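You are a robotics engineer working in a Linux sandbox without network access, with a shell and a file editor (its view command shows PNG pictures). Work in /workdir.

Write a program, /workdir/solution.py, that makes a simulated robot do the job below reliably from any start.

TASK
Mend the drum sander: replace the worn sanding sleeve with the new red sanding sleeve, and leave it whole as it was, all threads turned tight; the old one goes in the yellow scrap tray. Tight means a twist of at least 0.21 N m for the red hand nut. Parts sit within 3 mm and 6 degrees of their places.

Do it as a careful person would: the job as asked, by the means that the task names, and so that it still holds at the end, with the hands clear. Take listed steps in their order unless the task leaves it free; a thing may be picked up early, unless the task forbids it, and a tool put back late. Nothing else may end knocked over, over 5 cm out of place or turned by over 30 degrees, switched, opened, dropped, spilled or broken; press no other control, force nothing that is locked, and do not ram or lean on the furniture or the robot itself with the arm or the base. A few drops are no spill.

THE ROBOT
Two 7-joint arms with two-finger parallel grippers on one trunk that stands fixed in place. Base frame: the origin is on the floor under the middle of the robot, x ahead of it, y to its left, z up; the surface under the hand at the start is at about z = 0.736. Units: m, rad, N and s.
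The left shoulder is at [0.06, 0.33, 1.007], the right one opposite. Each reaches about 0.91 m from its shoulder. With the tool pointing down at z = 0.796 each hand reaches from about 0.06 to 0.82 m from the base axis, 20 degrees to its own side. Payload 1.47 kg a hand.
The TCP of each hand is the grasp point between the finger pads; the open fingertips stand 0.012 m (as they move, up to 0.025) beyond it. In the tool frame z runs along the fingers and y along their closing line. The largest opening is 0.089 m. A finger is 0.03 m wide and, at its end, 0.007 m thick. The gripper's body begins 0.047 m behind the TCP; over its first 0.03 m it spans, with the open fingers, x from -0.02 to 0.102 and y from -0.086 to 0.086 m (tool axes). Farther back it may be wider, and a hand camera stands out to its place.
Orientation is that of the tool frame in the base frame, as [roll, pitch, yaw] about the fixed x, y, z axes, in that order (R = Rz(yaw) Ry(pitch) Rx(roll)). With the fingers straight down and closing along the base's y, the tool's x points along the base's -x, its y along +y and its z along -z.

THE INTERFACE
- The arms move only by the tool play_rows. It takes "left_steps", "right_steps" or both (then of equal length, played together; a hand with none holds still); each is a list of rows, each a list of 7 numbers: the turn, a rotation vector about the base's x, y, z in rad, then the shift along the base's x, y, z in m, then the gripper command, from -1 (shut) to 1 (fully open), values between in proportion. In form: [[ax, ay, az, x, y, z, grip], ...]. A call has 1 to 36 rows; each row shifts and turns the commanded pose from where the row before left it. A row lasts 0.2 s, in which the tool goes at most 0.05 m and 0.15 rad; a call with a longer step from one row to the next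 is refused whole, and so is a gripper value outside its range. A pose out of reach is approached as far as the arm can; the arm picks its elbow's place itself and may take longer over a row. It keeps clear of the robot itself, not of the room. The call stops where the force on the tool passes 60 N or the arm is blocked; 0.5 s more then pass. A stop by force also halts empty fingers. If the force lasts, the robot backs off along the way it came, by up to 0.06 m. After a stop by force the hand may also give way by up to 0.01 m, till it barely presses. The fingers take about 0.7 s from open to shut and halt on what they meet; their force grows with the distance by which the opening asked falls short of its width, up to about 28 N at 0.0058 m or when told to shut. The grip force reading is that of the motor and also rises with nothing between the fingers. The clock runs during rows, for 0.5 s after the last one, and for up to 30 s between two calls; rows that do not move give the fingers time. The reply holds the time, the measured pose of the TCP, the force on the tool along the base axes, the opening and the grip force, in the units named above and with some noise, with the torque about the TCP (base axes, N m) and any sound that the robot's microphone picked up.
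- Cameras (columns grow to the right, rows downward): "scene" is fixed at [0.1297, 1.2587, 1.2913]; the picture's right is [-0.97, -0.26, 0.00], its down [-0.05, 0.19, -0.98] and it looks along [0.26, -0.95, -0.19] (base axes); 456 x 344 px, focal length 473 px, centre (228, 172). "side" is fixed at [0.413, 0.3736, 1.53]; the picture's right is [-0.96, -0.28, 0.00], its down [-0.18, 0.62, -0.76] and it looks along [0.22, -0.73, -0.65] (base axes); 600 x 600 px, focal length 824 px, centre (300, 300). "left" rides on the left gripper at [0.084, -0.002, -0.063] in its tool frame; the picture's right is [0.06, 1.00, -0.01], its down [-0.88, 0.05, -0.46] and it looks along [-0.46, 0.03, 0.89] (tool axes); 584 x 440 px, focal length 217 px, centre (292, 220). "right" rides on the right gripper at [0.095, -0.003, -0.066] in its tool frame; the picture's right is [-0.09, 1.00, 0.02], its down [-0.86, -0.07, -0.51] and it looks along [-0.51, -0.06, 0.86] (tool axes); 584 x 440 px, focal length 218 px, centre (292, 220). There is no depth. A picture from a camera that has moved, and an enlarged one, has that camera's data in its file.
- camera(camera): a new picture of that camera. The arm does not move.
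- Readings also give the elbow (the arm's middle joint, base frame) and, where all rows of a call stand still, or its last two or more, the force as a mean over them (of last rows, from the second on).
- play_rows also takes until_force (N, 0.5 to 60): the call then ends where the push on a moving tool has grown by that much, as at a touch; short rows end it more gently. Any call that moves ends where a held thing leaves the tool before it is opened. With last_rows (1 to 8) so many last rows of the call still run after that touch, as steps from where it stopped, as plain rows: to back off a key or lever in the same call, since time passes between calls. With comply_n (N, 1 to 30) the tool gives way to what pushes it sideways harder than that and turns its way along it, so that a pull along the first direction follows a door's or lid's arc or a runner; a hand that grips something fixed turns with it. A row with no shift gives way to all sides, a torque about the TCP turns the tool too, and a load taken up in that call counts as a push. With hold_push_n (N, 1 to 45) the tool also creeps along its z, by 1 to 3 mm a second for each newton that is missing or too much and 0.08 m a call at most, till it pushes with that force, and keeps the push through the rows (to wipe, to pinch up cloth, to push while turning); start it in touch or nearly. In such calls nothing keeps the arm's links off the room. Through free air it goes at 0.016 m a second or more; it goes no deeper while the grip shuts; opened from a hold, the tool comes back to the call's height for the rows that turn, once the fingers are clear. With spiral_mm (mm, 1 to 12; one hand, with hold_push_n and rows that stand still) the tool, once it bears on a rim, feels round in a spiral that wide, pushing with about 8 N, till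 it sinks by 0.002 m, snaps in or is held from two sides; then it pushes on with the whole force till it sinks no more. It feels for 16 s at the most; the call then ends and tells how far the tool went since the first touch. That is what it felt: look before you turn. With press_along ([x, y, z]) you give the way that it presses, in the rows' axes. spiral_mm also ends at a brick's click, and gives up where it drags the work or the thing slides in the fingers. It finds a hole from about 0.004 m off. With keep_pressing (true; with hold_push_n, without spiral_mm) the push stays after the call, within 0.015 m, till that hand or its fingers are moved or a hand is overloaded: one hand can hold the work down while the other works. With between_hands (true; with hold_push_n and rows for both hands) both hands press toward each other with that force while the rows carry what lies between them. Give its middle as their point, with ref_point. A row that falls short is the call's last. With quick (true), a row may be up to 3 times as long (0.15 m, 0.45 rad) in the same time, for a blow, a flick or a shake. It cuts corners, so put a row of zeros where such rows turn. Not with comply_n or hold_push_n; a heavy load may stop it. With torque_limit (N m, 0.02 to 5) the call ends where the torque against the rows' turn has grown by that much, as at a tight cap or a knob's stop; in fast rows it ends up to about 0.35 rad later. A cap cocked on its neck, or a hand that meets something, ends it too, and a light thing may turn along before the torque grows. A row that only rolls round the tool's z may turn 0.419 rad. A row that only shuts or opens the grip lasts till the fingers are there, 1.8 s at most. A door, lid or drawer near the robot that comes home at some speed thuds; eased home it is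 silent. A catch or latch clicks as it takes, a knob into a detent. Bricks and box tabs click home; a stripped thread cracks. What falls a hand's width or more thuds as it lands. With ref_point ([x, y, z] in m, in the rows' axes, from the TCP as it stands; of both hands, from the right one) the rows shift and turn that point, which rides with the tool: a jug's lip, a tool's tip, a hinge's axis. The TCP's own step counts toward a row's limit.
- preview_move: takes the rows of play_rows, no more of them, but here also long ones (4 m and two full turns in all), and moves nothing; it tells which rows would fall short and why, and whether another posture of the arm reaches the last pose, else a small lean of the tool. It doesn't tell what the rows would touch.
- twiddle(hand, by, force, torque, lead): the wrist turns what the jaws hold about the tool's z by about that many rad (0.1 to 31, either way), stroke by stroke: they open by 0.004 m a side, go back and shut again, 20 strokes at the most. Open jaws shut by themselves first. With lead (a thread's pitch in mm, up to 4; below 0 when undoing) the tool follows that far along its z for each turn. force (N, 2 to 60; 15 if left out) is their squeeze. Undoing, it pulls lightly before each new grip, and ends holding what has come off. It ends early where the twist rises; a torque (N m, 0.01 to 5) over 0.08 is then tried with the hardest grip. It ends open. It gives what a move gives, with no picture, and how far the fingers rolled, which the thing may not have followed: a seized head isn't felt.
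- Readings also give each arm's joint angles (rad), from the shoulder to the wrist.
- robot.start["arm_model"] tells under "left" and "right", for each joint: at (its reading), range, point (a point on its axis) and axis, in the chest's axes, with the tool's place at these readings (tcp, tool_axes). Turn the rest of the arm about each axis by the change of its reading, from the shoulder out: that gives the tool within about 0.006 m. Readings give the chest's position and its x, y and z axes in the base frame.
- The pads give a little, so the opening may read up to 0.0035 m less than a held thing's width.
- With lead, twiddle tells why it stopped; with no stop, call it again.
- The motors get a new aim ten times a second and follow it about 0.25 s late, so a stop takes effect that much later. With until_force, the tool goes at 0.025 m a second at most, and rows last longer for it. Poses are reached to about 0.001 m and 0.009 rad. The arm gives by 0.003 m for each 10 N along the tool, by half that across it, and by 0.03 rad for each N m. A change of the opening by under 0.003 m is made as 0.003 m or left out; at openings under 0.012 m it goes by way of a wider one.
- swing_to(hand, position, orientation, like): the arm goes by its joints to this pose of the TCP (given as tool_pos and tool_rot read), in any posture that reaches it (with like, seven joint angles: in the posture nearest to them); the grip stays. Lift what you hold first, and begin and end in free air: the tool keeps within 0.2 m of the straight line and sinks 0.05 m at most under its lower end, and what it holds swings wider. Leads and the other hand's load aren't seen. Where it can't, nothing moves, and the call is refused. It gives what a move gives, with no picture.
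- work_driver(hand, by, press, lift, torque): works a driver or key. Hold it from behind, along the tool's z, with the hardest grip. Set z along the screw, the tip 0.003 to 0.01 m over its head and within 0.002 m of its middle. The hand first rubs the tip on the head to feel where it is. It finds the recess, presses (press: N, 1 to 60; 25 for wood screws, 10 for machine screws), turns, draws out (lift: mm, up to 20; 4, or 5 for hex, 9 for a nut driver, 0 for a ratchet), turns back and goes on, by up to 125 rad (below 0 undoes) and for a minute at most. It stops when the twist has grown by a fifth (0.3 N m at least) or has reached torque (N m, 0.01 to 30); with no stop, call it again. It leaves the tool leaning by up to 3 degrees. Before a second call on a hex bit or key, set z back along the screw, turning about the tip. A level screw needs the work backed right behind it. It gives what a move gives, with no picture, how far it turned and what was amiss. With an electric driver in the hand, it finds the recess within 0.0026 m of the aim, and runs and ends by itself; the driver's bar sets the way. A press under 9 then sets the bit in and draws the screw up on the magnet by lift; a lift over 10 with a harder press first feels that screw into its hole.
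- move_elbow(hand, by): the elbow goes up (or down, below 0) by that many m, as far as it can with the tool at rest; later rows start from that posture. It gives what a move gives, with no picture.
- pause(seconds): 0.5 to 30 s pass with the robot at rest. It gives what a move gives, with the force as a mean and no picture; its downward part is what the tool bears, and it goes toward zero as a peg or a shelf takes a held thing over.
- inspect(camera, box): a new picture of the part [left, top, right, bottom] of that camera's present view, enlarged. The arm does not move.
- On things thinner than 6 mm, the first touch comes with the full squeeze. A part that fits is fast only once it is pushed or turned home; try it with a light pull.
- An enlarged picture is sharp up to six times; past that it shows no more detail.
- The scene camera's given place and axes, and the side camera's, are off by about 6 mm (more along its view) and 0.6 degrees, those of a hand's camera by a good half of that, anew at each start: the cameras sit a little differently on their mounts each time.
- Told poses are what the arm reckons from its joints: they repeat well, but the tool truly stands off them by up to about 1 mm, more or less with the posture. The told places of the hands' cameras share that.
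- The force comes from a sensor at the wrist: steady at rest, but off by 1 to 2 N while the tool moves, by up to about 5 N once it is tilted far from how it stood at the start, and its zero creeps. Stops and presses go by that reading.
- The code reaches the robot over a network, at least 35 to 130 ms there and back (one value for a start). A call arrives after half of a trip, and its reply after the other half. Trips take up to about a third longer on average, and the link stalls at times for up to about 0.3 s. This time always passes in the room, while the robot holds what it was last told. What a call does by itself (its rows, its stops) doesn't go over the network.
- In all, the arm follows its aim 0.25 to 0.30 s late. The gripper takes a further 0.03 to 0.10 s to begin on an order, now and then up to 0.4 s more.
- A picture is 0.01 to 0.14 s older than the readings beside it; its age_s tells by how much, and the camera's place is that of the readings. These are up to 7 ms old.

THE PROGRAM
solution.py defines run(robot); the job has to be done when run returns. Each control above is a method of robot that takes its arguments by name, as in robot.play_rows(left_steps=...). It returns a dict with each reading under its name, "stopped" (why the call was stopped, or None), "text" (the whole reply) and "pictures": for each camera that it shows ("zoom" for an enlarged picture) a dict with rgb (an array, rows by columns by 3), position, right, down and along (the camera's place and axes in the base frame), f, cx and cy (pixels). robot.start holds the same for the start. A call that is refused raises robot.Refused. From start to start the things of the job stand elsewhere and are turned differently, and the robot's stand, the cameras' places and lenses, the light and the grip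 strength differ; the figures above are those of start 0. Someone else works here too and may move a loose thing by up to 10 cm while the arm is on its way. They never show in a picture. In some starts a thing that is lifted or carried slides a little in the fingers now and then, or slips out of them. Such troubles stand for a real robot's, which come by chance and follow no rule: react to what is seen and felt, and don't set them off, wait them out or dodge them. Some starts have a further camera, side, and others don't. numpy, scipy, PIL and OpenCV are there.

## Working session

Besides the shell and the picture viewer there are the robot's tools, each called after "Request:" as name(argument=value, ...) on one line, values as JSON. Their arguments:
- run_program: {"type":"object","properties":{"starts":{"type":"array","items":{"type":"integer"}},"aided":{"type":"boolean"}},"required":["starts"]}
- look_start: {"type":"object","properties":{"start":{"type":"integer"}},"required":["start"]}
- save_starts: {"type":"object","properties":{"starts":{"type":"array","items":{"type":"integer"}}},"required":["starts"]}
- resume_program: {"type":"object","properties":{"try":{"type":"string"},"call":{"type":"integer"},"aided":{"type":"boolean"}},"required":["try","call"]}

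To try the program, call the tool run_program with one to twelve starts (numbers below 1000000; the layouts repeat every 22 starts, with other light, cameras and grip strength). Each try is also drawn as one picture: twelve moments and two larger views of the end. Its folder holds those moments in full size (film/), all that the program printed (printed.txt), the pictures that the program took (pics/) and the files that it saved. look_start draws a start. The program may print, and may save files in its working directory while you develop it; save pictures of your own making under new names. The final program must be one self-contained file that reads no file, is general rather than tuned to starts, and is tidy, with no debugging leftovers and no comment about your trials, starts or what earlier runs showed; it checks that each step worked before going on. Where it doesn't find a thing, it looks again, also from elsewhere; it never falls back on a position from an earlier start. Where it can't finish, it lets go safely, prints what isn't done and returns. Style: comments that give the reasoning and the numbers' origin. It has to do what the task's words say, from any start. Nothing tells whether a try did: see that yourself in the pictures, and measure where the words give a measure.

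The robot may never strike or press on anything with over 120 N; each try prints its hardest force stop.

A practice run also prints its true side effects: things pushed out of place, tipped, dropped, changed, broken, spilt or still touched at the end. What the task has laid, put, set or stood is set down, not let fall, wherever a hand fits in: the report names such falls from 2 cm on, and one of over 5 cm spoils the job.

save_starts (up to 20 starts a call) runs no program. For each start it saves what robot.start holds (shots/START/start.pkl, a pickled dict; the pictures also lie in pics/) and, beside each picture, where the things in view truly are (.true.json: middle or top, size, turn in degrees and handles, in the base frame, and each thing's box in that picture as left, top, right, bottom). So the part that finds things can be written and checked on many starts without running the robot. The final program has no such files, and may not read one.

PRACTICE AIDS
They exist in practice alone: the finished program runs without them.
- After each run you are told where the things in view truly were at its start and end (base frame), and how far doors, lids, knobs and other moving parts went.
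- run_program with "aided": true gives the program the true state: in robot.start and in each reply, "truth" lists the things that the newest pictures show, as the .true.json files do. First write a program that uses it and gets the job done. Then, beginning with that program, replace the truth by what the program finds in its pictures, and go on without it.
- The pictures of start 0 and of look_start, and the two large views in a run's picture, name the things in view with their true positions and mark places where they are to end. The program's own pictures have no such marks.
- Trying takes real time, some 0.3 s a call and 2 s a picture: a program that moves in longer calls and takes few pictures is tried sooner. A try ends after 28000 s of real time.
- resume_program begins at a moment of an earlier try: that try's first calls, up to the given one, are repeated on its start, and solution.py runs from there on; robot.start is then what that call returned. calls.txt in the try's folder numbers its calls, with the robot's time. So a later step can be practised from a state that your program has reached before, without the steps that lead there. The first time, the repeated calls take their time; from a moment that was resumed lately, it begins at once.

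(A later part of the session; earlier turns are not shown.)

```bash
cd /workdir && cat src/g_job.py
```

```text
# ------------------------------------------------------------------- the job

# Heights over the table in mm at scale 1.
SPINDLE = [Ring(7.75, 0, 0, 158.0), Ring(6.0, 0, 158.0, 176.5)]
PITCH = 1.75 * MM  # M12 coarse

# How each part is handled.  seat: its foot over the table, and width: what the
# fingers span (mm at scale 1).  tips: the fingertips over its foot (mm).
# lean: the spindle is too long for the hand to come straight down on the
# flange and the sleeve, so it leans until the palm passes the spindle's end.
Handling = namedtuple("Handling", "rings colour seat width tips lean")
HANDLING = {
    "hand nut": Handling(NUT, "red", 160.0, 40.5, 5.0, 0),
    "washer": Handling(WASHER, "steel", 154.9, 34.6, 0.8, 0),
    "brush wheel": Handling(WHEEL, "brown", 120.4, 36.7, 21.8, 0),
    "spacer": Handling(SPACER, "brown", 99.9, 27.4, 10.0, 0),
    "flange": Handling(FLANGE, "steel", 91.8, 59.1, 0.5, 39),
    "worn sleeve": Handling(SLEEVE, None, 30.7, 55.9, 39.0, 49),
    "new sleeve": Handling(SLEEVE, "red", 30.7, 55.9, 39.0, 49),
}

GOOD_MATCH = 0.45  # true fits give 0.6 to 0.9, wood grain and shadows up to 0.3
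TRAY_RADIUS = 0.062  # of the circle within its rim
SLEEVE_SQUEEZE = 3.0 * MM


class Job:
    """The repair, step by step."""

    def __init__(self, robot):
        self.robot = robot
        self.arm = Arm(robot, "right")
        self.camera = Camera(robot, self.arm)
        self.bench = self.planner = self.tray = None
        self.parts = {name: Part(name, how.rings, how.colour) for name, how in HANDLING.items()}
        self.nut = self.parts["hand nut"]
        self.spindle, self.drum = Part("spindle", SPINDLE), Part("drum", DRUM)
        self.hold = None  # the held part, and the tool's pose that goes with its pose

    # ---- what is where

    @property
    def load(self):
        """The held part, brought up to the hand's present pose."""
        if not self.hold:
            return None
        part, tool = self.hold
        part.pose = part.pose.carried(tool, self.arm.tool)
        self.hold = part, self.arm.tool
        return part

    @property
    def spindle_top(self):
        return self.spindle.pose.pos[2] + self.spindle.height

    def seat(self, part):
        return self.spindle.pose.pos + HANDLING[part.name].seat * part.mm * UP

    def on_spindle(self, point):
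        return length((point - self.spindle.pose.pos)[:2]) < 0.012

    def posts(self, but_at=None):
        """The things of the job as cylinders, but for those at one place."""
        posts = [(*part.middle[:2], part.middle[2] + part.height / 2, part.radius)
                 for part in [*self.parts.values(), self.spindle, self.drum] if part is not self.load]
        # The base plate and the tray, each over its corners.
        posts += [(*self.spindle.middle[:2], self.bench.table + 0.02, 0.08),
                  (*self.tray[:2], self.bench.table + 0.03, 0.09)]
        return [post for post in posts
                if but_at is None or length(np.subtract(post[:2], but_at[:2])) > 0.012]

    def place_sander(self, foot, scale):
        """Set the whole stack by the point where its axis meets the table."""
        for part in [*self.parts.values(), self.spindle, self.drum]:
            part.scale = scale
        self.spindle.pose = Pose(foot, UPRIGHT)
        for part in list(self.parts.values())[1:-1]:
            part.pose = Pose(self.seat(part), UPRIGHT)
        self.drum.pose = self.parts["worn sleeve"].pose

    # ---- first look

    def camera_at(self, place, heading=0.0, lean=33 * DEG):
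        """The tool pose for a camera place; this lean looks straight down."""
        rot = attitude(heading, lean)
        return Pose(place - rot @ self.camera.place, rot)

    def look_along(self, places):
        views = []
        for place in places:
            self.arm.swing(place)
            views.append(self.camera.look())
        return views

    def survey(self):
        """Calibrate the camera, map the bench and find the things on it."""
        left = Arm(self.robot, "left")
        left.go(Pose(np.array([0.28, 0.48, 1.2]), left.tool.rot))
        self.arm.set_fingers(0.0)

        # These stations lie before the robot's chest, well over all that
        # stands on the table and inside any wall beside it.
        rows = [self.look_along(self.camera_at([x, y, 1.2]) for x in (0.50, 0.58, 0.66)[::way])
                for y, way in ((-0.08, 1), (0.10, -1), (-0.26, 1))]
        turned = self.look_along(
            self.camera_at([x, y, z], heading * DEG, lean * DEG) for x, y, z, heading, lean in (
                (0.56, -0.18, 1.19, -40, 15), (0.52, -0.24, 1.15, -85, -10), (0.50, -0.05, 1.21, 25, 65),
                (0.52, 0.06, 1.19, 55, 15), (0.50, 0.06, 1.15, 100, -10)))
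        views = sum(rows, []) + turned
        self.camera.calibrate(views)
        self.map_bench(rows)
        # One more row to the right, as far as the wall has proved to allow.
        for y in (-0.46, -0.40):
            places = [self.camera_at([x, y, 1.2]) for x in (0.50, 0.58, 0.66)]
            postures, _ = self.arm.chain.solve(stacked(places))
            if self.planner.room(postures, 0.0, []).min() > 0.04:
                rows.append(self.look_along(places))
                views += rows[-1]
                self.map_bench(rows)
                break

        self.find_sander(views)
        self.tray = self.find_tray(views, self.bench.points(0.02, split=2), 0.005, least_views=3)
        if self.tray is None:
            raise Trouble("the scrap tray is not in sight")
        self.find_new_sleeve(views)
        self.bench.forget(self.spindle.middle, 0.085)
        self.bench.forget(self.parts["new sleeve"].middle, 0.055)
        self.bench.forget(self.tray, 0.10)

    def map_bench(self, rows):
        rows = [sorted(row, key=lambda view: view.camera.pos[0]) for row in rows]
        self.bench = Bench([pair for row in rows for pair in zip(row, row[1:])])
        self.planner = Planner(self.arm, self.camera, self.bench)

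    def red_spots(self, views, height, radius, weight=1.0):
        """The likeliest places of a red thing at a height: only there do all
        the views agree on its colour."""
        points = self.bench.points(height, split=2)
        score = disc_mean(colour_share(views, "red", points, 3), radius / 0.005) * weight
        peaks = np.argwhere((score == ndimage.maximum_filter(score, 9)) & (score > 0.02))
        return [points[tuple(peak)] for peak in sorted(peaks, key=lambda peak: -score[tuple(peak)])]

    def find_sander(self, views):
        """The sander is the red nut that stands over a blue plate."""
        plate = disc_mean(colour_share(views, "blue", self.bench.points(0.012, split=2), 3), 12)
        guesses = [self.nut.at(Pose(spot - (0.015 + sink) * UP, turn(angle * DEG * UP)), 0.95)
                   for spot in self.red_spots(views, 0.168, 0.018, plate)[:2]
                   for sink in np.arange(-0.012, 0.013, 0.004) for angle in (0, 20, 40)]
        nut, match = fit(best_guess(guesses, views, grid(0.009, 0.0015)), views, [0.003] * 3 + [0, 0, 0.2, 0])
        if match < 0.3:
            raise Trouble("the sander is not in sight")
        self.nut.pose = nut.pose
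        self.place_sander(np.r_[nut.pose.pos[:2], self.bench.table], 0.95)

    def find_new_sleeve(self, views):
        sleeve = self.parts["new sleeve"]
        guesses = [sleeve.at(Pose(spot - 0.03 * UP, UPRIGHT))
                   for spot in self.red_spots(views, 0.03, 0.035)[:4]]
        found, match = fit(best_guess(guesses, views, grid(0.024, 0.0015)), views, [0.003] * 3 + [0] * 4)
        if match < 0.35:
            raise Trouble("the new sleeve is not in sight")
        sleeve.pose = found.pose

    def find_tray(self, views, points, step, least_views=1):
        """The middle of the tray's floor, or None: the disc of its size that
        holds the most yellow and the least of anything else."""
        share = colour_share(views, "yellow", points, least_views, [self.load] if self.hold else [])
        score = disc_mean(2 * share - 1, 1.15 * TRAY_RADIUS / step)
        if score.max() < 0.3:
            return None
        return np.r_[points[np.unravel_index(score.argmax(), score.shape)][:2], self.bench.table + 0.004]

    def measure_sander(self):
        """Fix axis, heights and scale from close by, and from several sides."""
        lean, first, last = self.stroke_range()
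        views = []
        self.arm.set_fingers(WIDEST)
        for heading in np.linspace(last, first, 3):
            self.go_to_best([self.grip_pose(self.nut, heading, lean)], 0.0, 0.035, self.nut.middle)
            views.append(self.camera.look_closely(self.nut.pose.pos, 0.05))
        nut = self.nut
        guesses = [nut.at(Pose(nut.pose.pos + rise * UP, turn(angle * DEG * UP)))
                   for rise in np.arange(-4, 5) * MM for angle in range(0, 60, 10)]
        nut, nut_match = fit(best_guess(guesses, views, grid(3 * MM, MM)), views,
                             [0.003] * 3 + [0, 0, 0.2, 0.03])
        wheel = self.parts["brush wheel"]
        guesses = [wheel.at(Pose(np.r_[nut.pose.pos[:2], nut.pose.pos[2] - drop], UPRIGHT), nut.scale)
                   for drop in np.arange(35, 47) * MM]
        cover = [nut]
        wheel, wheel_match = fit(best_guess(guesses, views, grid(MM, MM), cover), views,
                                 [0.003] * 3 + [0, 0, 0, 0.03], cover)
        if min(nut_match, wheel_match) < 0.4:
            raise Trouble("the sander does not look as expected")
        scale = (nut.scale + wheel.scale) / 2
        table = wheel.pose.pos[2] - HANDLING[wheel.name].seat * scale * MM
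        self.nut.pose = nut.pose
        self.place_sander(np.r_[nut.pose.pos[:2], table], scale)
        self.bench.table = table

    # ---- taking

    def opening_for(self, part):
        """Fingers open this far pass the part with 7 mm a side."""
        return (2 * part.radius if part is self.nut else HANDLING[part.name].width * part.mm) + 0.014

    def grip_pose(self, part, heading, lean):
        """The tool pose that takes an upright part.

        The more the hand leans, the nearer the part's axis runs to the
        fingers' low corner, for only that corner reaches down beside it.
        """
        how, rot = HANDLING[part.name], attitude(heading, lean)
        across = FINGER_HALF_WIDTH * min(1, lean / (20 * DEG))
        height = how.tips * part.mm + (FINGER_HALF_WIDTH - across) * np.sin(lean)
        return Pose(part.pose.pos + height * UP - rot @ [-across, 0, fingertip(how.width * part.mm)], rot)

    def lift_at(self, foot):
        """How far a part at this place has to rise to be free."""
        if self.on_spindle(foot):
            return self.spindle_top + 0.012 - foot[2]
        return self.bench.table + 0.08 - foot[2]

    def headings(self, place, lean):
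        """Headings within the wrist's range, and the dislike of each."""
        turns = np.arange(-120, 121, 15) * DEG if lean < 20 * DEG else np.arange(-75, 76, 15) * DEG
        return bearing(place) + turns, 0.004 * abs(turns)

    def lean_for(self, part):
        """The least lean with which the part can be handled at the spindle."""
        seated, least = part.at(Pose(self.seat(part), UPRIGHT)), HANDLING[part.name].lean * DEG
        for lean in least + np.arange(0, 22, 3) * DEG:
            tool = self.grip_pose(seated, bearing(seated.middle), lean)
            if spare_reach(tool.shifted((self.lift_at(seated.pose.pos) + 0.01) * UP)) > 0.006:
                break
        return lean

    def go_to_best(self, tools, dislikes, lift, work, opening=None):
        """Go to lift over the best of these tool poses, and return it.

        work is the place whose parts the hand is meant to come near.
        """
        merits, postures = self.planner.rate(tools, lift, opening or self.arm.opening,
                                             self.posts(but_at=work))
        for best in np.argsort(dislikes - merits)[:6]:
            if merits[best] > -0.008 and self.planner.travel(
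                    tools[best].shifted(lift * UP), postures[best], self.posts(), self.load):
                return tools[best]
        raise Trouble("there is no free way for the hand")

    def approach_part(self, part):
        tools, dislikes, least = [], [], self.lean_for(part)
        for more in np.array([0, 7, 14]) * DEG:
            headings, dislike = self.headings(part.middle, least + more)
            if part is self.nut:
                headings = self.across_flats(headings)
            tools += [self.grip_pose(part, heading, least + more) for heading in headings]
            dislikes += list(dislike + 0.1 * more)
        return self.go_to_best(tools, np.array(dislikes), self.lift_at(part.pose.pos), part.middle)

    def across_flats(self, heading, rounding=np.round):
        """The nearest heading at which each pad meets two lobes of the nut."""
        lobe = np.arctan2(self.nut.pose.rot[1, 0], self.nut.pose.rot[0, 0])
        return lobe + rounding((heading - lobe) / (60 * DEG)) * 60 * DEG

    def turns_of(self, part):
        """The part as it may be turned about its axis, where that shows."""
        return [part.at(part.pose.turned(angle * DEG * part.axis, part.middle))
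                for angle in (range(-30, 30, 10) if part.rings is NUT else [0])]

    def confirm(self, part, reach=0.02):
        """Look whether the part stands about where it is thought to, and
        take over its exact place."""
        view = self.camera.look_closely(part.middle, min(part.radius, 0.03) + reach + 0.015)
        others = [self.spindle]
        guess = best_guess(self.turns_of(part), [view], grid(reach, MM), others)
        found, match = fit(guess, [view], [0.003, 0.003, 0.0003, 0, 0, 0.2, 0], others)
        if match < GOOD_MATCH:
            return False
        part.pose = found.pose
        return True

    def seek(self, part):
        """Find a part that is not where it was."""
        view = self.camera.look()
        last = np.r_[part.pose.pos[:2], self.bench.table]
        tiles = [guess for spot in last + grid(0.16, 0.04)
                 for guess in self.turns_of(part.at(Pose(spot, UPRIGHT)))]
        part.pose = best_guess(tiles, [view], grid(0.021, MM)).pose
        if not self.confirm(part):
            raise Trouble(f"the {part.name} is nowhere to be seen")

    def take(self, part):
        """Take a part off the spindle or up from where it lies."""
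        arm = self.arm
        arm.set_fingers(self.opening_for(part))
        for _ in range(4):
            planned = part.pose.pos
            tool = self.approach_part(part)
            if self.on_spindle(planned) or self.confirm(part):
                if length(part.pose.pos - planned) < 0.008:
                    break
            else:
                self.seek(part)
        else:
            raise Trouble(f"the {part.name} does not stay put")
        heading, lean = heading_of(tool.rot), lean_of(tool.rot)
        tool = self.grip_pose(part, self.across_flats(heading) if part is self.nut else heading, lean)
        lift = self.lift_at(part.pose.pos)
        arm.settle(tool.shifted(lift * UP))
        self.come_down_on(part, tool)
        self.grasp(part)
        self.rise(lift)

    def come_down_on(self, part, tool):
        """Lower the open fingers round a part.

        The washer and the flange leave no room for error in height, so for
        them the fingertips feel the table, or the washer's face on the hub.
        """
        arm = self.arm
        if part.height < 0.01 and not self.on_spindle(part.middle):
            error = self.touch(part.pose.pos[2])
        elif part.name == "washer":
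            arm.set_fingers(2 * part.radius - 0.011)
            error = self.touch(part.pose.pos[2] + part.height)
            arm.go(arm.aim.shifted(0.003 * UP))
            arm.set_fingers(self.opening_for(part))
        else:
            if arm.feel(tool.pos[2]) and arm.tool.pos[2] > tool.pos[2] + 0.002:
                raise Trouble(f"the fingers met something over the {part.name}")
            return
        part.pose = part.pose.shifted(error * UP)
        arm.settle(tool.shifted(error * UP), tolerance=(1.5, 1.5, 0.35))

    def touch(self, height):
        """Put the fingertips on a face; returns how far over height it lies."""
        def tips():
            return self.arm.tool.to_base([-FINGER_HALF_WIDTH, 0, fingertip(self.arm.opening)])[2]

        touched = self.arm.feel(self.arm.tool.pos[2] - tips() + height - 0.008)
        if not touched or tips() > height + 0.0035:
            raise Trouble("the fingertips did not come down where they should")
        return tips() - height

    def grasp(self, part):
        arm, width = self.arm, HANDLING[part.name].width * part.mm
        arm.set_fingers(width - SLEEVE_SQUEEZE if part.rings is SLEEVE else 0.0)
        if not -4 * MM < arm.opening - width < 1.5 * MM:
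            raise Trouble(f"the fingers did not get the {part.name}")
        arm.least_opening = arm.opening - 0.008
        self.hold = part, arm.tool

    def rise(self, lift):
        """Go straight up; a part that catches on the spindle is not forced."""
        if self.arm.feel(self.arm.tool.pos[2] + lift, force=10):
            raise Trouble("something catches on the way up")

    # ---- putting

    def measure_load(self):
        """See how the part sits in the fingers now; returns the picture."""
        part, tool = self.load, self.arm.tool
        closing = tool.rot[:, 1]
        view = self.camera.look_closely(part.middle, min(part.radius, 0.03) + 0.02)
        centred = part.pose.shifted(-closing * tool.to_own(part.middle)[1])
        # Between two flat pads it can only slide along them and swing.
        guesses = [part.at(centred.turned(swing * DEG * closing, part.middle))
                   for swing in (0, -6, 6, -12, 12, -20, 20)]
        guess = best_guess(guesses, [view], grid(0.012, MM, tool.rot.T[::2]))
        found, match = fit(guess, [view], [0.003] * 3 + [0.03] * 3 + [0])
        if match < 0.4:
            raise Dropped("it is not to be seen in the fingers")
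        part.pose = found.pose
        return view

    def tool_for(self, foot, heading=None):
        """The tool pose that has the held part upright with its foot there."""
        part, tool = self.load, self.arm.tool
        closing = tool.rot[:, 1]
        swing = closing * (np.cross(part.axis, UP) @ closing)
        tool = tool.turned(swing if length(swing) > 1.5 * DEG else np.zeros(3), part.pose.pos)
        if heading is not None:
            tool = tool.turned((heading - heading_of(tool.rot)) * UP, part.pose.pos)
        return tool.shifted(foot - part.pose.pos)

    def ways_to_put(self, foot):
        headings, dislikes = self.headings(foot, lean_of(self.arm.tool.rot))
        return [self.tool_for(foot, heading) for heading in headings], dislikes

    def carry_over(self, foot):
        self.go_to_best(*self.ways_to_put(foot), self.lift_at(foot), foot, self.opening_for(self.load))

    def release(self):
        part = self.load
        self.hold = None
        self.arm.set_fingers(self.opening_for(part))
        part.pose = part.pose.turned(np.cross(part.axis, UP), part.pose.pos)
        self.rise(self.lift_at(part.pose.pos))

    def parking_spot(self, part):
        """A bare spot near the sander with room for the part and the hand."""
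        spots = self.bench.points(0.0).reshape(-1, 3)
        room = self.bench.bare_radius().ravel()
        for x, y, _, radius in self.posts():
            room = np.minimum(room, length(spots[:, :2] - [x, y]) - radius)
        room -= max(part.radius, self.opening_for(part) / 2 + 0.01)
        # The arm works best some 0.55 m from its shoulder.
        span = length((spots - SHOULDER)[:, :2])
        appeal = (np.minimum(room, 0.035) - 0.05 * length(spots - self.spindle.pose.pos)
                  - 0.3 * np.maximum(abs(span - 0.55) - 0.07, 0))
        options = []
        while len(options) < 10 and room.max() > 0.005:
            best = np.where(room > 0.005, appeal, -np.inf).argmax()
            tools, dislikes = self.ways_to_put(spots[best])
            merits = self.planner.rate(tools, 0.08, self.opening_for(part), self.posts())[0]
            options.append((appeal[best] + (merits - dislikes).max(), best))
            room[length(spots - spots[best]) < 0.04] = 0
        if not options:
            raise Trouble("there is no free spot on the table")
        return spots[max(options)[1]]

    def lower_load(self, height, force):
        """Lower the held part's foot toward a height; tells if it met anything."""
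        return self.arm.feel(self.arm.tool.pos[2] + height - self.load.pose.pos[2], force)

    def set_down(self, foot):
        """Lower the held part, which is over foot, until it stands."""
        part = self.load
        touched = self.lower_load(foot[2] - 0.012, force=3)
        if not touched or self.load.pose.pos[2] > foot[2] + 0.012:
            raise Trouble(f"the {part.name} did not come down where it should")
        part.pose = Pose(np.r_[part.pose.pos[:2], foot[2]], part.pose.rot)
        self.release()
        if not self.confirm(part):
            raise Trouble(f"the {part.name} does not stand where it was put")

    def park(self, part):
        self.measure_load()
        spot = self.parking_spot(part)
        self.carry_over(spot)
        self.set_down(spot)

    def scrap(self, part):
        self.measure_load()
        self.carry_over(self.tray)
        self.set_down(self.tray)

    def line_up(self):
        """Hold the part upright and on the axis, just over the spindle."""
        part = self.load
        for _ in range(4):
            view = self.measure_load()
            if part.rings is SLEEVE:
                # The drum shows through the sleeve, so the camera's errors drop out.
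                guess = best_guess([self.drum], [view], grid(0.004, MM), [part, self.spindle])
                drum, match = fit(guess, [view], [0.003, 0.003, 0.002] + [0] * 4, [part, self.spindle])
                if match > GOOD_MATCH:
                    self.drum.pose = Pose(np.r_[drum.middle[:2], self.drum.pose.pos[2]], UPRIGHT)
            axis = (self.drum if part.rings is SLEEVE else self.spindle).pose.pos
            goal, before = self.tool_for(np.r_[axis[:2], self.spindle_top + 0.008]), self.arm.tool
            self.arm.settle(goal, tolerance=(0.35, 0.35, 2.0))
            if (length((goal.pos - before.pos)[:2]) < 0.002
                    and length(turn_between(before.rot, goal.rot)) < 3 * DEG):
                return

    def mount(self, part):
        """Slide the held part down the spindle onto its seat."""
        seat = self.seat(part)
        self.measure_load()
        self.carry_over(seat)
        self.line_up()
        for _ in range(4):
            self.lower_load(seat[2] - 0.006, force=5)
            if self.load.pose.pos[2] < seat[2] + 0.003:
                break
            self.arm.feel_round(8)
        else:
            raise Trouble(f"the {part.name} does not go down to its seat")
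        part.pose = Pose(seat, UPRIGHT)
        self.release()
        if not self.confirm(part, reach=0.003):
            raise Trouble(f"the {part.name} is not to be seen on its seat")

    # ---- the nut

    def stroke_range(self):
        """The lean, and the headings between which the hand can swing on the nut."""
        headings = bearing(self.spindle.middle) + np.arange(-130, 131, 10) * DEG
        nut, best = self.nut.at(Pose(self.seat(self.nut), UPRIGHT)), (0, 0, 0, 0)
        for lean in np.arange(0, 22, 3) * DEG:
            tools = [self.grip_pose(nut, heading, lean) for heading in headings]
            free = self.planner.rate(tools, 0.04, 0.06, self.posts(but_at=nut.middle))[0] > 0.008
            free &= [spare_reach(tool.shifted(0.04 * UP)) > 0.004 for tool in tools]
            for span in ndimage.find_objects(ndimage.label(free)[0]):
                first, last = headings[span][[0, -1]]
                best = max(best, ((last - first + DEG) // (60 * DEG), -lean, first, last))
        if not best[0]:
            raise Trouble("there is no room to turn the nut")
        return -best[1], best[2], best[3]

    def twist(self, steps, threaded=True, **options):
        """Turn the hand about the spindle, row by row (anticlockwise from
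        above is positive), and follow the thread if it holds the nut."""
        aim, lead = self.arm.aim, threaded * PITCH / (2 * np.pi)
        return self.arm.play([aim.turned(angle * UP, self.spindle.middle).shifted(lead * angle * UP)
                              for angle in np.cumsum(steps)], **options)

    def steps_to(self, heading, step=0.3):
        """Even steps of the hand's turn; only an upright hand may take long ones."""
        angle = heading - heading_of(self.arm.aim.rot)
        count = int(abs(angle) / min(step, 0.14 if lean_of(self.arm.aim.rot) > 1e-3 else 0.4)) + 1
        return [angle / count] * count

    def regrip_nut(self, heading, lean):
        """Let go of the nut, swing round it and take it again."""
        nut = self.load or self.nut
        if self.hold:
            self.hold = None
            self.arm.set_fingers(self.opening_for(nut))
        nut.pose = Pose(np.r_[self.spindle.middle[:2], nut.pose.pos[2]], nut.pose.rot)
        headings = heading_of(self.arm.aim.rot) + np.cumsum([0] + self.steps_to(heading) + [0])
        if self.arm.play([self.grip_pose(nut, between, lean) for between in headings]):
            raise Trouble("the hand cannot swing round the nut")
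        if length(self.arm.tool.pos - self.arm.aim.pos) > MM:
            self.arm.settle(self.arm.aim)
        self.grasp(nut)
        nut.pose = Pose(nut.pose.pos, turn(heading_of(self.arm.tool.rot) * UP))

    def undo_nut(self):
        """Unscrew the nut and lift it off."""
        arm, nut = self.arm, self.nut
        lean, first, last = self.stroke_range()
        arm.set_fingers(self.opening_for(nut))
        tool = self.grip_pose(nut, self.across_flats(first - DEG, np.ceil), lean)
        arm.settle(tool.shifted(0.03 * UP))
        self.come_down_on(nut, tool)
        while nut.pose.pos[2] < self.spindle_top + 0.003:
            self.regrip_nut(self.across_flats(first - DEG, np.ceil), lean)
            if self.twist(self.steps_to(last)):
                raise Trouble("the nut does not turn")
            # The thread lets go some 4 mm under the spindle's end.
            if self.load.pose.pos[2] > self.spindle_top - 0.006:
                aim = arm.aim
                if not arm.feel(aim.pos[2] + 0.006, force=4):
                    self.rise(self.lift_at(self.load.pose.pos))
                    return
                arm.play([aim])
        raise Trouble("the nut does not come off")

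    def screw_on(self, nut):
        arm, seat = self.arm, self.seat(nut)
        lean, first, last = self.stroke_range()
        self.measure_load()
        self.carry_over(seat)
        self.line_up()
        self.lower_load(self.spindle_top - 0.012, force=4)
        if self.load.pose.pos[2] > self.spindle_top - 0.002:
            arm.feel_round(6)
            self.lower_load(self.spindle_top - 0.012, force=4)
        for _ in range(60):
            near = self.load.pose.pos[2] < seat[2] + 0.004
            arm.play([arm.aim.shifted(-MM * UP)])
            free = arm.moment[2]
            steps = [-0.012] * 4 * near + self.steps_to(first, 0.1 if near else 0.3)
            snug = self.twist(steps, torque_limit=0.1) or arm.moment[2] > free + 0.08
            self.load
            self.regrip_nut(self.across_flats(last + DEG, np.floor), lean)
            if snug:
                break
        for _ in range(4):
            if self.twist([-0.012] * 36, torque_limit=max(0.05, 0.36 - arm.moment[2])):
                break
        arm.rest()
        self.release()
        self.confirm(nut, reach=0.003)

    # ---- the whole

    def transfer(self, part, put):
        """Take a part and put it somewhere, and try anew after a mishap."""
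        for _ in range(3):
            try:
                if not self.hold:
                    self.take(part)
                return put(part)
            except Trouble as trouble:
                print(f"{part.name}: {trouble}; trying again")
                if isinstance(trouble, Dropped):
                    self.load
                    self.hold = None
                    self.camera.look()
                    part.pose = Pose(self.seat(part) if self.on_spindle(part.middle) else np.r_[part.middle[:2], self.bench.table], UPRIGHT)
                self.arm.feel(max(self.arm.tool.pos[2], self.bench.table + 0.21), 10)
        raise Trouble(f"the {part.name} could not be moved")

    def mend(self):
        parts = self.parts
        self.survey()
        self.measure_sander()
        self.undo_nut()
        for name in ("hand nut", "washer", "brush wheel", "spacer", "flange"):
            self.transfer(parts[name], self.park)
        self.transfer(parts["worn sleeve"], self.scrap)
        for name in ("new sleeve", "flange", "spacer", "brush wheel", "washer"):
            self.transfer(parts[name], self.mount)
        self.transfer(self.nut, self.screw_on)
        self.go_to_best([self.camera_at([0.5, -0.08, 1.2])], 0.0, 0.0, None)


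def run(robot):
    Job(robot).mend()
```

```bash
cd /workdir && cat src/b_parts.py src/c_vision.py
```

```text
# ----------------------------------------------------------------- the parts

# A ring of a turned part, in mm: outer and bore radius, lower and upper face
# over the part's foot, middle, and whether its edges show sharply.
Ring = namedtuple("Ring", "radius bore foot top x y sharp", defaults=(0, 0, True))

# Sizes were measured in enlarged pictures and with the fingers.  They hold at
# scale 1; the scale of the sander at hand is measured on it.
NUT = [Ring(13.0, 6.45, 0, 7.5, sharp=False), Ring(17.1, 6.45, 7.5, 22.0)] + [
    Ring(5.9, 0, 7.5, 22.0, 16.25 * np.cos(k * 60 * DEG), 16.25 * np.sin(k * 60 * DEG))
    for k in range(6)]
WASHER = [Ring(17.1, 8.65, 0, 5.1)]
WHEEL = [Ring(18.2, 8.55, 18.0, 34.7), Ring(28.55, 8.55, 1.0, 18.0),
         Ring(50.0, 8.55, 0, 17.5, sharp=False)]
SPACER = [Ring(13.67, 8.6, 0, 20.1)]
FLANGE = [Ring(29.4, 8.6, 0, 7.9)]
SLEEVE = [Ring(28.0, 25.95, 0, 59.9)]
DRUM = [Ring(25.3, 0, 0, 61.1)]


class Part:
    """A turned part: its shape, and the pose of the middle of its foot."""

    def __init__(self, name, rings, colour=None, scale=1.0, pose=None):
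        self.name, self.rings, self.colour = name, rings, colour
        self.scale, self.pose = scale, pose

    def at(self, pose, scale=None):
        """The same part, supposed elsewhere."""
        return Part(self.name, self.rings, self.colour, scale or self.scale, pose)

    @property
    def mm(self):
        return self.scale * MM

    @property
    def height(self):
        return max(ring.top for ring in self.rings) * self.mm

    @property
    def radius(self):
        return max(ring.radius + np.hypot(ring.x, ring.y) for ring in self.rings) * self.mm

    @property
    def axis(self):
        return self.pose.rot[:, 2]

    @property
    def middle(self):
        return self.pose.pos + self.axis * self.height / 2

    @property
    def tilt(self):
        return np.arccos(np.clip(self.axis[2], -1, 1))

    def _cuts(self, starts, ends):
        """Which lines (own frame, mm) run through the part's material."""
        ray = ends - starts + 1e-9
        flat = ray[:, :2]
        cut = np.zeros(len(starts), bool)
        for ring in self.rings:
            off = starts[:, :2] - [ring.x, ring.y]
            faces = ([[ring.foot], [ring.top]] - starts[:, 2]) / ray[:, 2]
            enter, leave = np.clip(np.sort(faces, axis=0), 0, 1)
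            nearest = np.clip(-(off * flat).sum(1) / (flat ** 2).sum(1), enter, leave)
            near, first, last = (length(off + flat * k[:, None]) for k in (nearest, enter, leave))
            cut |= (leave > enter) & (near < ring.radius) & (np.maximum(first, last) > ring.bore)
        return cut

    def hides(self, points, eye):
        return self._cuts(self.pose.to_own(points) / self.mm, self.pose.to_own(eye) / self.mm)

    def edges(self, eye, spacing=1.5):
        """Points (own frame, mm) and tangents of the edges seen from eye."""
        eye = self.pose.to_own(eye) / self.mm
        points, tangents, outward = [], [], []

        def add(ring, radius, angles, heights, side, face):
            angles, heights = np.broadcast_arrays(angles, heights)
            radial = np.c_[np.cos(angles), np.sin(angles), 0 * angles]
            points.append(radius * radial + [ring.x, ring.y, 0] + np.outer(heights, UP))
            tangents.append(np.cross(UP, radial) if face else UP + 0 * radial)
            outward.append(side * radial + face * UP)

        for ring in self.rings:
            if not ring.sharp:
                continue
            for radius, side in ((ring.radius, 1), (ring.bore, -1)):
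                angles = np.linspace(0, 2 * np.pi, int(2 * np.pi * radius / spacing), False)
                add(ring, radius, angles, ring.top, side, 1)
                add(ring, radius, angles, ring.foot, side, -1)
            off = eye[:2] - [ring.x, ring.y]
            if length(off) > 1.5 * ring.radius:
                heights = np.arange(ring.foot + spacing, ring.top, spacing)
                for way in (1, -1):
                    graze = np.arctan2(off[1], off[0]) + way * np.arccos(ring.radius / length(off))
                    add(ring, ring.radius, graze, heights, 1, 0)
        points, tangents, outward = map(np.vstack, (points, tangents, outward))
        beside = points + 0.2 * outward
        buried = self._cuts(beside, points + 0.2 * outward * [1, 1, -1])
        shown = ~self._cuts(beside, eye) & ~buried
        return points[shown], tangents[shown]


# -------------------------------------------------------------------- vision

# Hue and half its spread in degrees, least and most saturation and least
# brightness, all with the grey table taken as white.
COLOURS = {"red": (2, 22, 0.36, 1, 0), "yellow": (47, 13, 0.45, 1, 0), "blue": (220, 35, 0.3, 1, 0),
           "brown": (33, 22, 0.28, 1, 0), "steel": (0, 180, 0, 0.3, 0.15),
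           "table": (0, 180, 0, 0.25, 0.4)}


class View:
    """A picture of the hand camera, with the hand as it then stood."""

    def __init__(self, picture, tool, opening):
        self.rgb, self.focal = picture["rgb"], picture["f"]
        self.centre = np.array([picture["cx"], picture["cy"]]) - 0.5
        self.size = np.array(self.rgb.shape[1::-1])
        self.told = Pose(np.array(picture["position"]),
                         np.c_[picture["right"], picture["down"], picture["along"]])
        self.camera, self.tool, self.opening = self.told, tool, opening
        self.white = None
        self._fields = {}

    def calibrate(self, error):
        """Allow for the camera's shift and turn on its bracket (tool axes)."""
        self.camera = Pose(self.told.pos + self.tool.rot @ error[:3],
                           turn(self.tool.rot @ error[3:]) @ self.told.rot)

    def project(self, points):
        own = self.camera.to_own(points)
        return self.centre + self.focal * own[..., :2] / np.maximum(own[..., 2:], MM)

    def rays(self, pixels):
        own = np.c_[(pixels - self.centre) / self.focal, np.ones(len(pixels))]
        return unit(own) @ self.camera.rot.T

    def pixel_size(self, point):
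        return max(self.camera.to_own(point)[2], 0.02) / self.focal

    def sees(self, points, others=()):
        pixels = self.project(points)
        seen = np.all((pixels > 2) & (pixels < self.size - 3), axis=1)
        seen &= ~fingers_hide(self.tool.to_own(points), self.tool.to_own(self.camera.pos),
                              self.opening)
        for other in others:
            seen &= ~other.hides(points, self.camera.pos)
        return seen

    def sample(self, image, pixels):
        column, row = np.moveaxis(np.clip(np.rint(pixels), 0, self.size - 1).astype(int), -1, 0)
        return image[row, column]

    def is_colour(self, colour, points):
        if colour not in self._fields:
            image = cv2.GaussianBlur((self.rgb / self.white + 0.02).astype(np.float32), (0, 0), 0.8)
            hue, saturation, value = cv2.split(cv2.cvtColor(image, cv2.COLOR_RGB2HSV))
            middle, spread, least, most, darkest = COLOURS[colour]
            self._fields[colour] = ((abs((hue - middle + 180) % 360 - 180) <= spread)
                                    & (saturation >= least) & (saturation <= most)
                                    & (value >= darkest))
        return self.sample(self._fields[colour], self.project(points))

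    def edge_field(self, blur):
        """Edge strength, and the same squashed to 0..1, as complex pictures.

        The squared gradient of each colour is summed, so that the phase is
        twice the edge's direction whichever side is brighter.  Logarithms
        make an edge in the hand's shadow count as much as one in the light.
        """
        if blur not in self._fields:
            image = cv2.GaussianBlur(np.log(self.rgb.astype(np.float32) + 15), (0, 0), blur)
            slope = np.gradient(image, axis=1) + 1j * np.gradient(image, axis=0)
            field, energy = (slope ** 2).sum(axis=2), (abs(slope) ** 2).sum(axis=2)
            self._fields[blur] = field, field / (energy + 3 * np.median(energy))
        return self._fields[blur]

    def outline(self, part, others=(), spacing=1.5):
        """The part's visible edge points (own frame, mm), their places in
        the base frame and their normals in the picture (complex)."""
        own, tangents = part.edges(self.camera.pos, spacing)
        points = part.pose.to_base(own * part.mm)
        along = unit(self.project(part.pose.to_base((own + 0.1 * tangents) * part.mm))
                     - self.project(points))
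        seen = self.sees(points, others)
        return own[seen], points[seen], (along[:, 1] - 1j * along[:, 0])[seen]

    def blur_for(self, part, size):
        """The blur in pixels that is about so large at the part."""
        return max(0.8, round(2 * size / self.pixel_size(part.middle)) / 2)

    def match(self, part, shifts=((0, 0, 0),), others=(), spacing=1.5):
        """How well the part's edges, at each shift, run along the picture's:
        1 if all do, about 0 by chance."""
        _, points, normals = self.outline(part, others, spacing)
        field = self.edge_field(self.blur_for(part, 0.5 * MM))[1]
        found = self.sample(field, self.project(points + np.asarray(shifts)[:, None]))
        # Less than 10 cm of edge in sight is too little to be sure of a part.
        return (found * np.conj(normals) ** 2).real.sum(axis=1) / max(len(points), 100 / spacing)

    def nearest_edges(self, part, points, normals, reach):
        """Pixels along each normal to the strongest edge, and its weight."""
        blur = self.blur_for(part, 0.2 * MM)
        reach = max(2.0, reach / self.pixel_size(part.middle))
        steps = np.linspace(-reach, reach, 41)
        spots = (self.project(points) @ [1, 1j])[:, None] + normals[:, None] * steps
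        strength, sureness = (
            (ndimage.map_coordinates(field, [spots.imag, spots.real], order=1)
             * np.conj(normals[:, None]) ** 2).real for field in self.edge_field(blur))
        strength = np.sqrt(np.maximum(strength, 0))
        peak = strength == ndimage.maximum_filter1d(strength, 5, axis=1)
        peak[:, [0, -1]] = False
        best = (peak * np.sqrt(strength) * (1 - 0.6 * (steps / reach) ** 2)).argmax(axis=1)
        rows = np.arange(len(points))
        return steps[best], np.maximum(sureness[rows, best], 0) * peak[rows, best]


def best_guess(guesses, views, shifts, others=()):
    """Of all the guesses at all the shifts, the one that matches best."""
    if not guesses:
        raise Trouble("nothing of the right colour is in sight")
    scores = np.array([sum(view.match(guess, shifts, others) for view in views) for guess in guesses])
    guess, shift = np.unravel_index(scores.argmax(), scores.shape)
    return guesses[guess].at(guesses[guess].pose.shifted(shifts[shift]))


def fit(part, views, slack, others=()):
    """Lay the part's edges on those of the pictures.

    slack tells how far off the guess may be: shift and turn along the base
    axes, then scale.  Returns the fitted part and its match.
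    """
    slack = np.asarray(slack, float)

    def changed(amounts):
        change = amounts * slack
        return part.at(part.pose.turned(change[3:6], part.middle).shifted(change[:3]),
                       part.scale + change[6])

    amounts = np.zeros(7)
    for reach in np.array([2.5, 2.0, 1.5, 1.2, 1.0, 0.8, 0.8]) * MM:
        matrix, vector = np.eye(7), -amounts
        now = changed(amounts)
        nudged = [changed(amounts + 0.01 * step) for step in np.eye(7)]
        for view in views:
            own, points, normals = view.outline(now, others)
            if len(own) < 10:
                continue
            offsets, weights = view.nearest_edges(now, points, normals, reach)
            moves = [view.project(other.pose.to_base(own * other.mm)) - view.project(points)
                     for other in nudged]
            slopes = (np.array(moves) @ [1, 1j] * np.conj(normals)).real / 0.01
            noise = max(0.5, 0.4 * reach / view.pixel_size(now.middle))
            weights = weights / (noise ** 2 + offsets ** 2)
            matrix = matrix + (slopes * weights) @ slopes.T
            vector = vector + slopes @ (weights * offsets)
        amounts = amounts + np.linalg.solve(matrix, vector)
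    fitted = changed(amounts)
    return fitted, np.mean([view.match(fitted, others=others)[0] for view in views])


def grid(reach, step, axes=((1, 0, 0), (0, 1, 0))):
    """Shifts that fill a square spanned by two axes."""
    ticks = np.arange(-int(reach / step), int(reach / step) + 1) * step
    return np.stack(np.meshgrid(ticks, ticks), axis=-1).reshape(-1, 2) @ np.asarray(axes, float)


def ray_gaps(one, other, pixels, other_pixels):
    """By how much matched rays miss each other, and their two lengths."""
    rays, other_rays = one.rays(pixels), other.rays(other_pixels)
    normal = np.cross(rays, other_rays)
    size = length(normal) + 1e-9
    base = other.camera.pos - one.camera.pos
    ranges = [(np.cross(base, r) * normal).sum(1) / size ** 2 for r in (other_rays, rays)]
    return normal @ base / size, np.array(ranges)


def bracket_error(views):
    """The camera's true shift and turn on its bracket.

    Its told place is some 3 mm off, more than the fits allow.  With the true
    place, the rays to one feature from any two poses of the hand meet.
    """
    sift = cv2.SIFT_create(1500, contrastThreshold=0.02, enable_precise_upscale=True)
    features, pairs = [], []
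    for view in views:
        view.calibrate(np.zeros(6))
        keys, words = sift.detectAndCompute(cv2.cvtColor(view.rgb, cv2.COLOR_RGB2GRAY), None)
        if len(keys) < 10:
            continue
        pixels = np.array([key.pt for key in keys])
        for other, other_pixels, other_words in features:
            matches = np.array([(best.queryIdx, best.trainIdx) for best, second
                                in cv2.BFMatcher().knnMatch(words, other_words, k=2)
                                if best.distance < 0.75 * second.distance], int).reshape(-1, 2)
            here, there = pixels[matches[:, 0]], other_pixels[matches[:, 1]]
            gaps, ranges = ray_gaps(view, other, here, there)
            # Features that keep their pixel are on the fingers.
            good = ((abs(gaps) < 0.015) & (ranges.min(axis=0) > 0.15) & (ranges.max(axis=0) < 0.7)
                    & (length(here - there) > 3))
            if good.sum() > 3:
                pairs.append(((view, other, here[good], there[good]),
                              length(ranges.T[good]) / view.focal))
        features.append((view, pixels, words))
    if len(pairs) < len(views):
        raise Trouble("the pictures show too little to calibrate the camera")

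    def misses(error):
        for view in views:
            view.calibrate(error)
        return np.concatenate([ray_gaps(*pair)[0] / pixel for pair, pixel in pairs])

    error = np.zeros(6)
    for loss, pixels in (("soft_l1", 0.5), ("cauchy", 0.3)):
        error = optimize.least_squares(misses, error, loss=loss, f_scale=pixels, x_scale=0.003).x
    return error


def colour_share(views, colour, points, least_views=1, others=()):
    """For each point, the share of the views that show the colour there;
    NaN where too few views see the point."""
    flat = points.reshape(-1, 3)
    seen = np.array([view.sees(flat, others) for view in views])
    hits = (seen & [view.is_colour(colour, flat) for view in views]).sum(axis=0)
    count = seen.sum(axis=0)
    return (hits / np.where(count >= least_views, count, np.nan)).reshape(points.shape[:-1])


def disc_mean(image, radius):
    """The mean over a disc (radius in cells) round each cell."""
    ticks = np.arange(-int(radius), int(radius) + 1)
    disc = np.hypot(*np.meshgrid(ticks, ticks)) <= radius
    return cv2.filter2D(np.nan_to_num(image.astype(float)), -1, disc / disc.sum())


def stereo_points(one, other):
    """Surface points from two views that look down from the same height."""
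    base = other.camera.pos - one.camera.pos
    across = unit(np.cross(-UP, base))
    axes = np.c_[unit(base), across, np.cross(unit(base), across)]
    focal, size, centre = 210, (640, 660), (380, 330)
    lens = np.array([[focal, 0, centre[0]], [0, focal, centre[1]], [0, 0, 1]])
    images, valid = [], []
    for view in (one, other):
        own = np.array([[view.focal, 0, view.centre[0]], [0, view.focal, view.centre[1]], [0, 0, 1]])
        warp = lens @ axes.T @ view.camera.rot @ np.linalg.inv(own)
        image = cv2.GaussianBlur(view.rgb * (120 / np.median(view.rgb)), (0, 0), 0.6)
        images.append(cv2.warpPerspective(image.clip(0, 255).astype(np.uint8), warp, size))
        pixels = np.indices(view.size).T.reshape(-1, 2)
        seen = view.sees(view.camera.pos + view.rays(pixels)).reshape(view.size[::-1])
        seen = cv2.warpPerspective(seen.astype(np.uint8), warp, size)
        valid.append(cv2.erode(seen, np.ones((9, 9))))
    matcher = cv2.StereoSGBM_create(0, 112, 5, P1=600, P2=2400, disp12MaxDiff=1, preFilterCap=31,
                                    uniquenessRatio=10, speckleWindowSize=60, speckleRange=1,
                                    mode=cv2.STEREO_SGBM_MODE_HH)
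    disparity = matcher.compute(*images).astype(np.float32) / 16
    row, column = np.indices(disparity.shape, np.float32)

    def matched(image):
        return cv2.remap(image, column - disparity, row, cv2.INTER_LINEAR)

    def smooth(image):
        return cv2.GaussianBlur(image, (0, 0), 3)

    # The matcher also fills in plain faces by guess: keep only the pixels
    # whose texture truly agrees.
    left, right = (grey - smooth(grey) for grey in (images[0].mean(2), matched(images[1]).mean(2)))
    agreement = smooth(left * right) / np.sqrt((smooth(left ** 2) + 0.3) * (smooth(right ** 2) + 0.3))
    good = (disparity > 3) & (valid[0] & matched(valid[1]) > 0) & (agreement > 0.6)
    rays = np.c_[column[good] - centre[0], row[good] - centre[1], np.full(good.sum(), focal)]
    return one.camera.pos + (rays * (length(base) / disparity[good])[:, None]) @ axes.T
```

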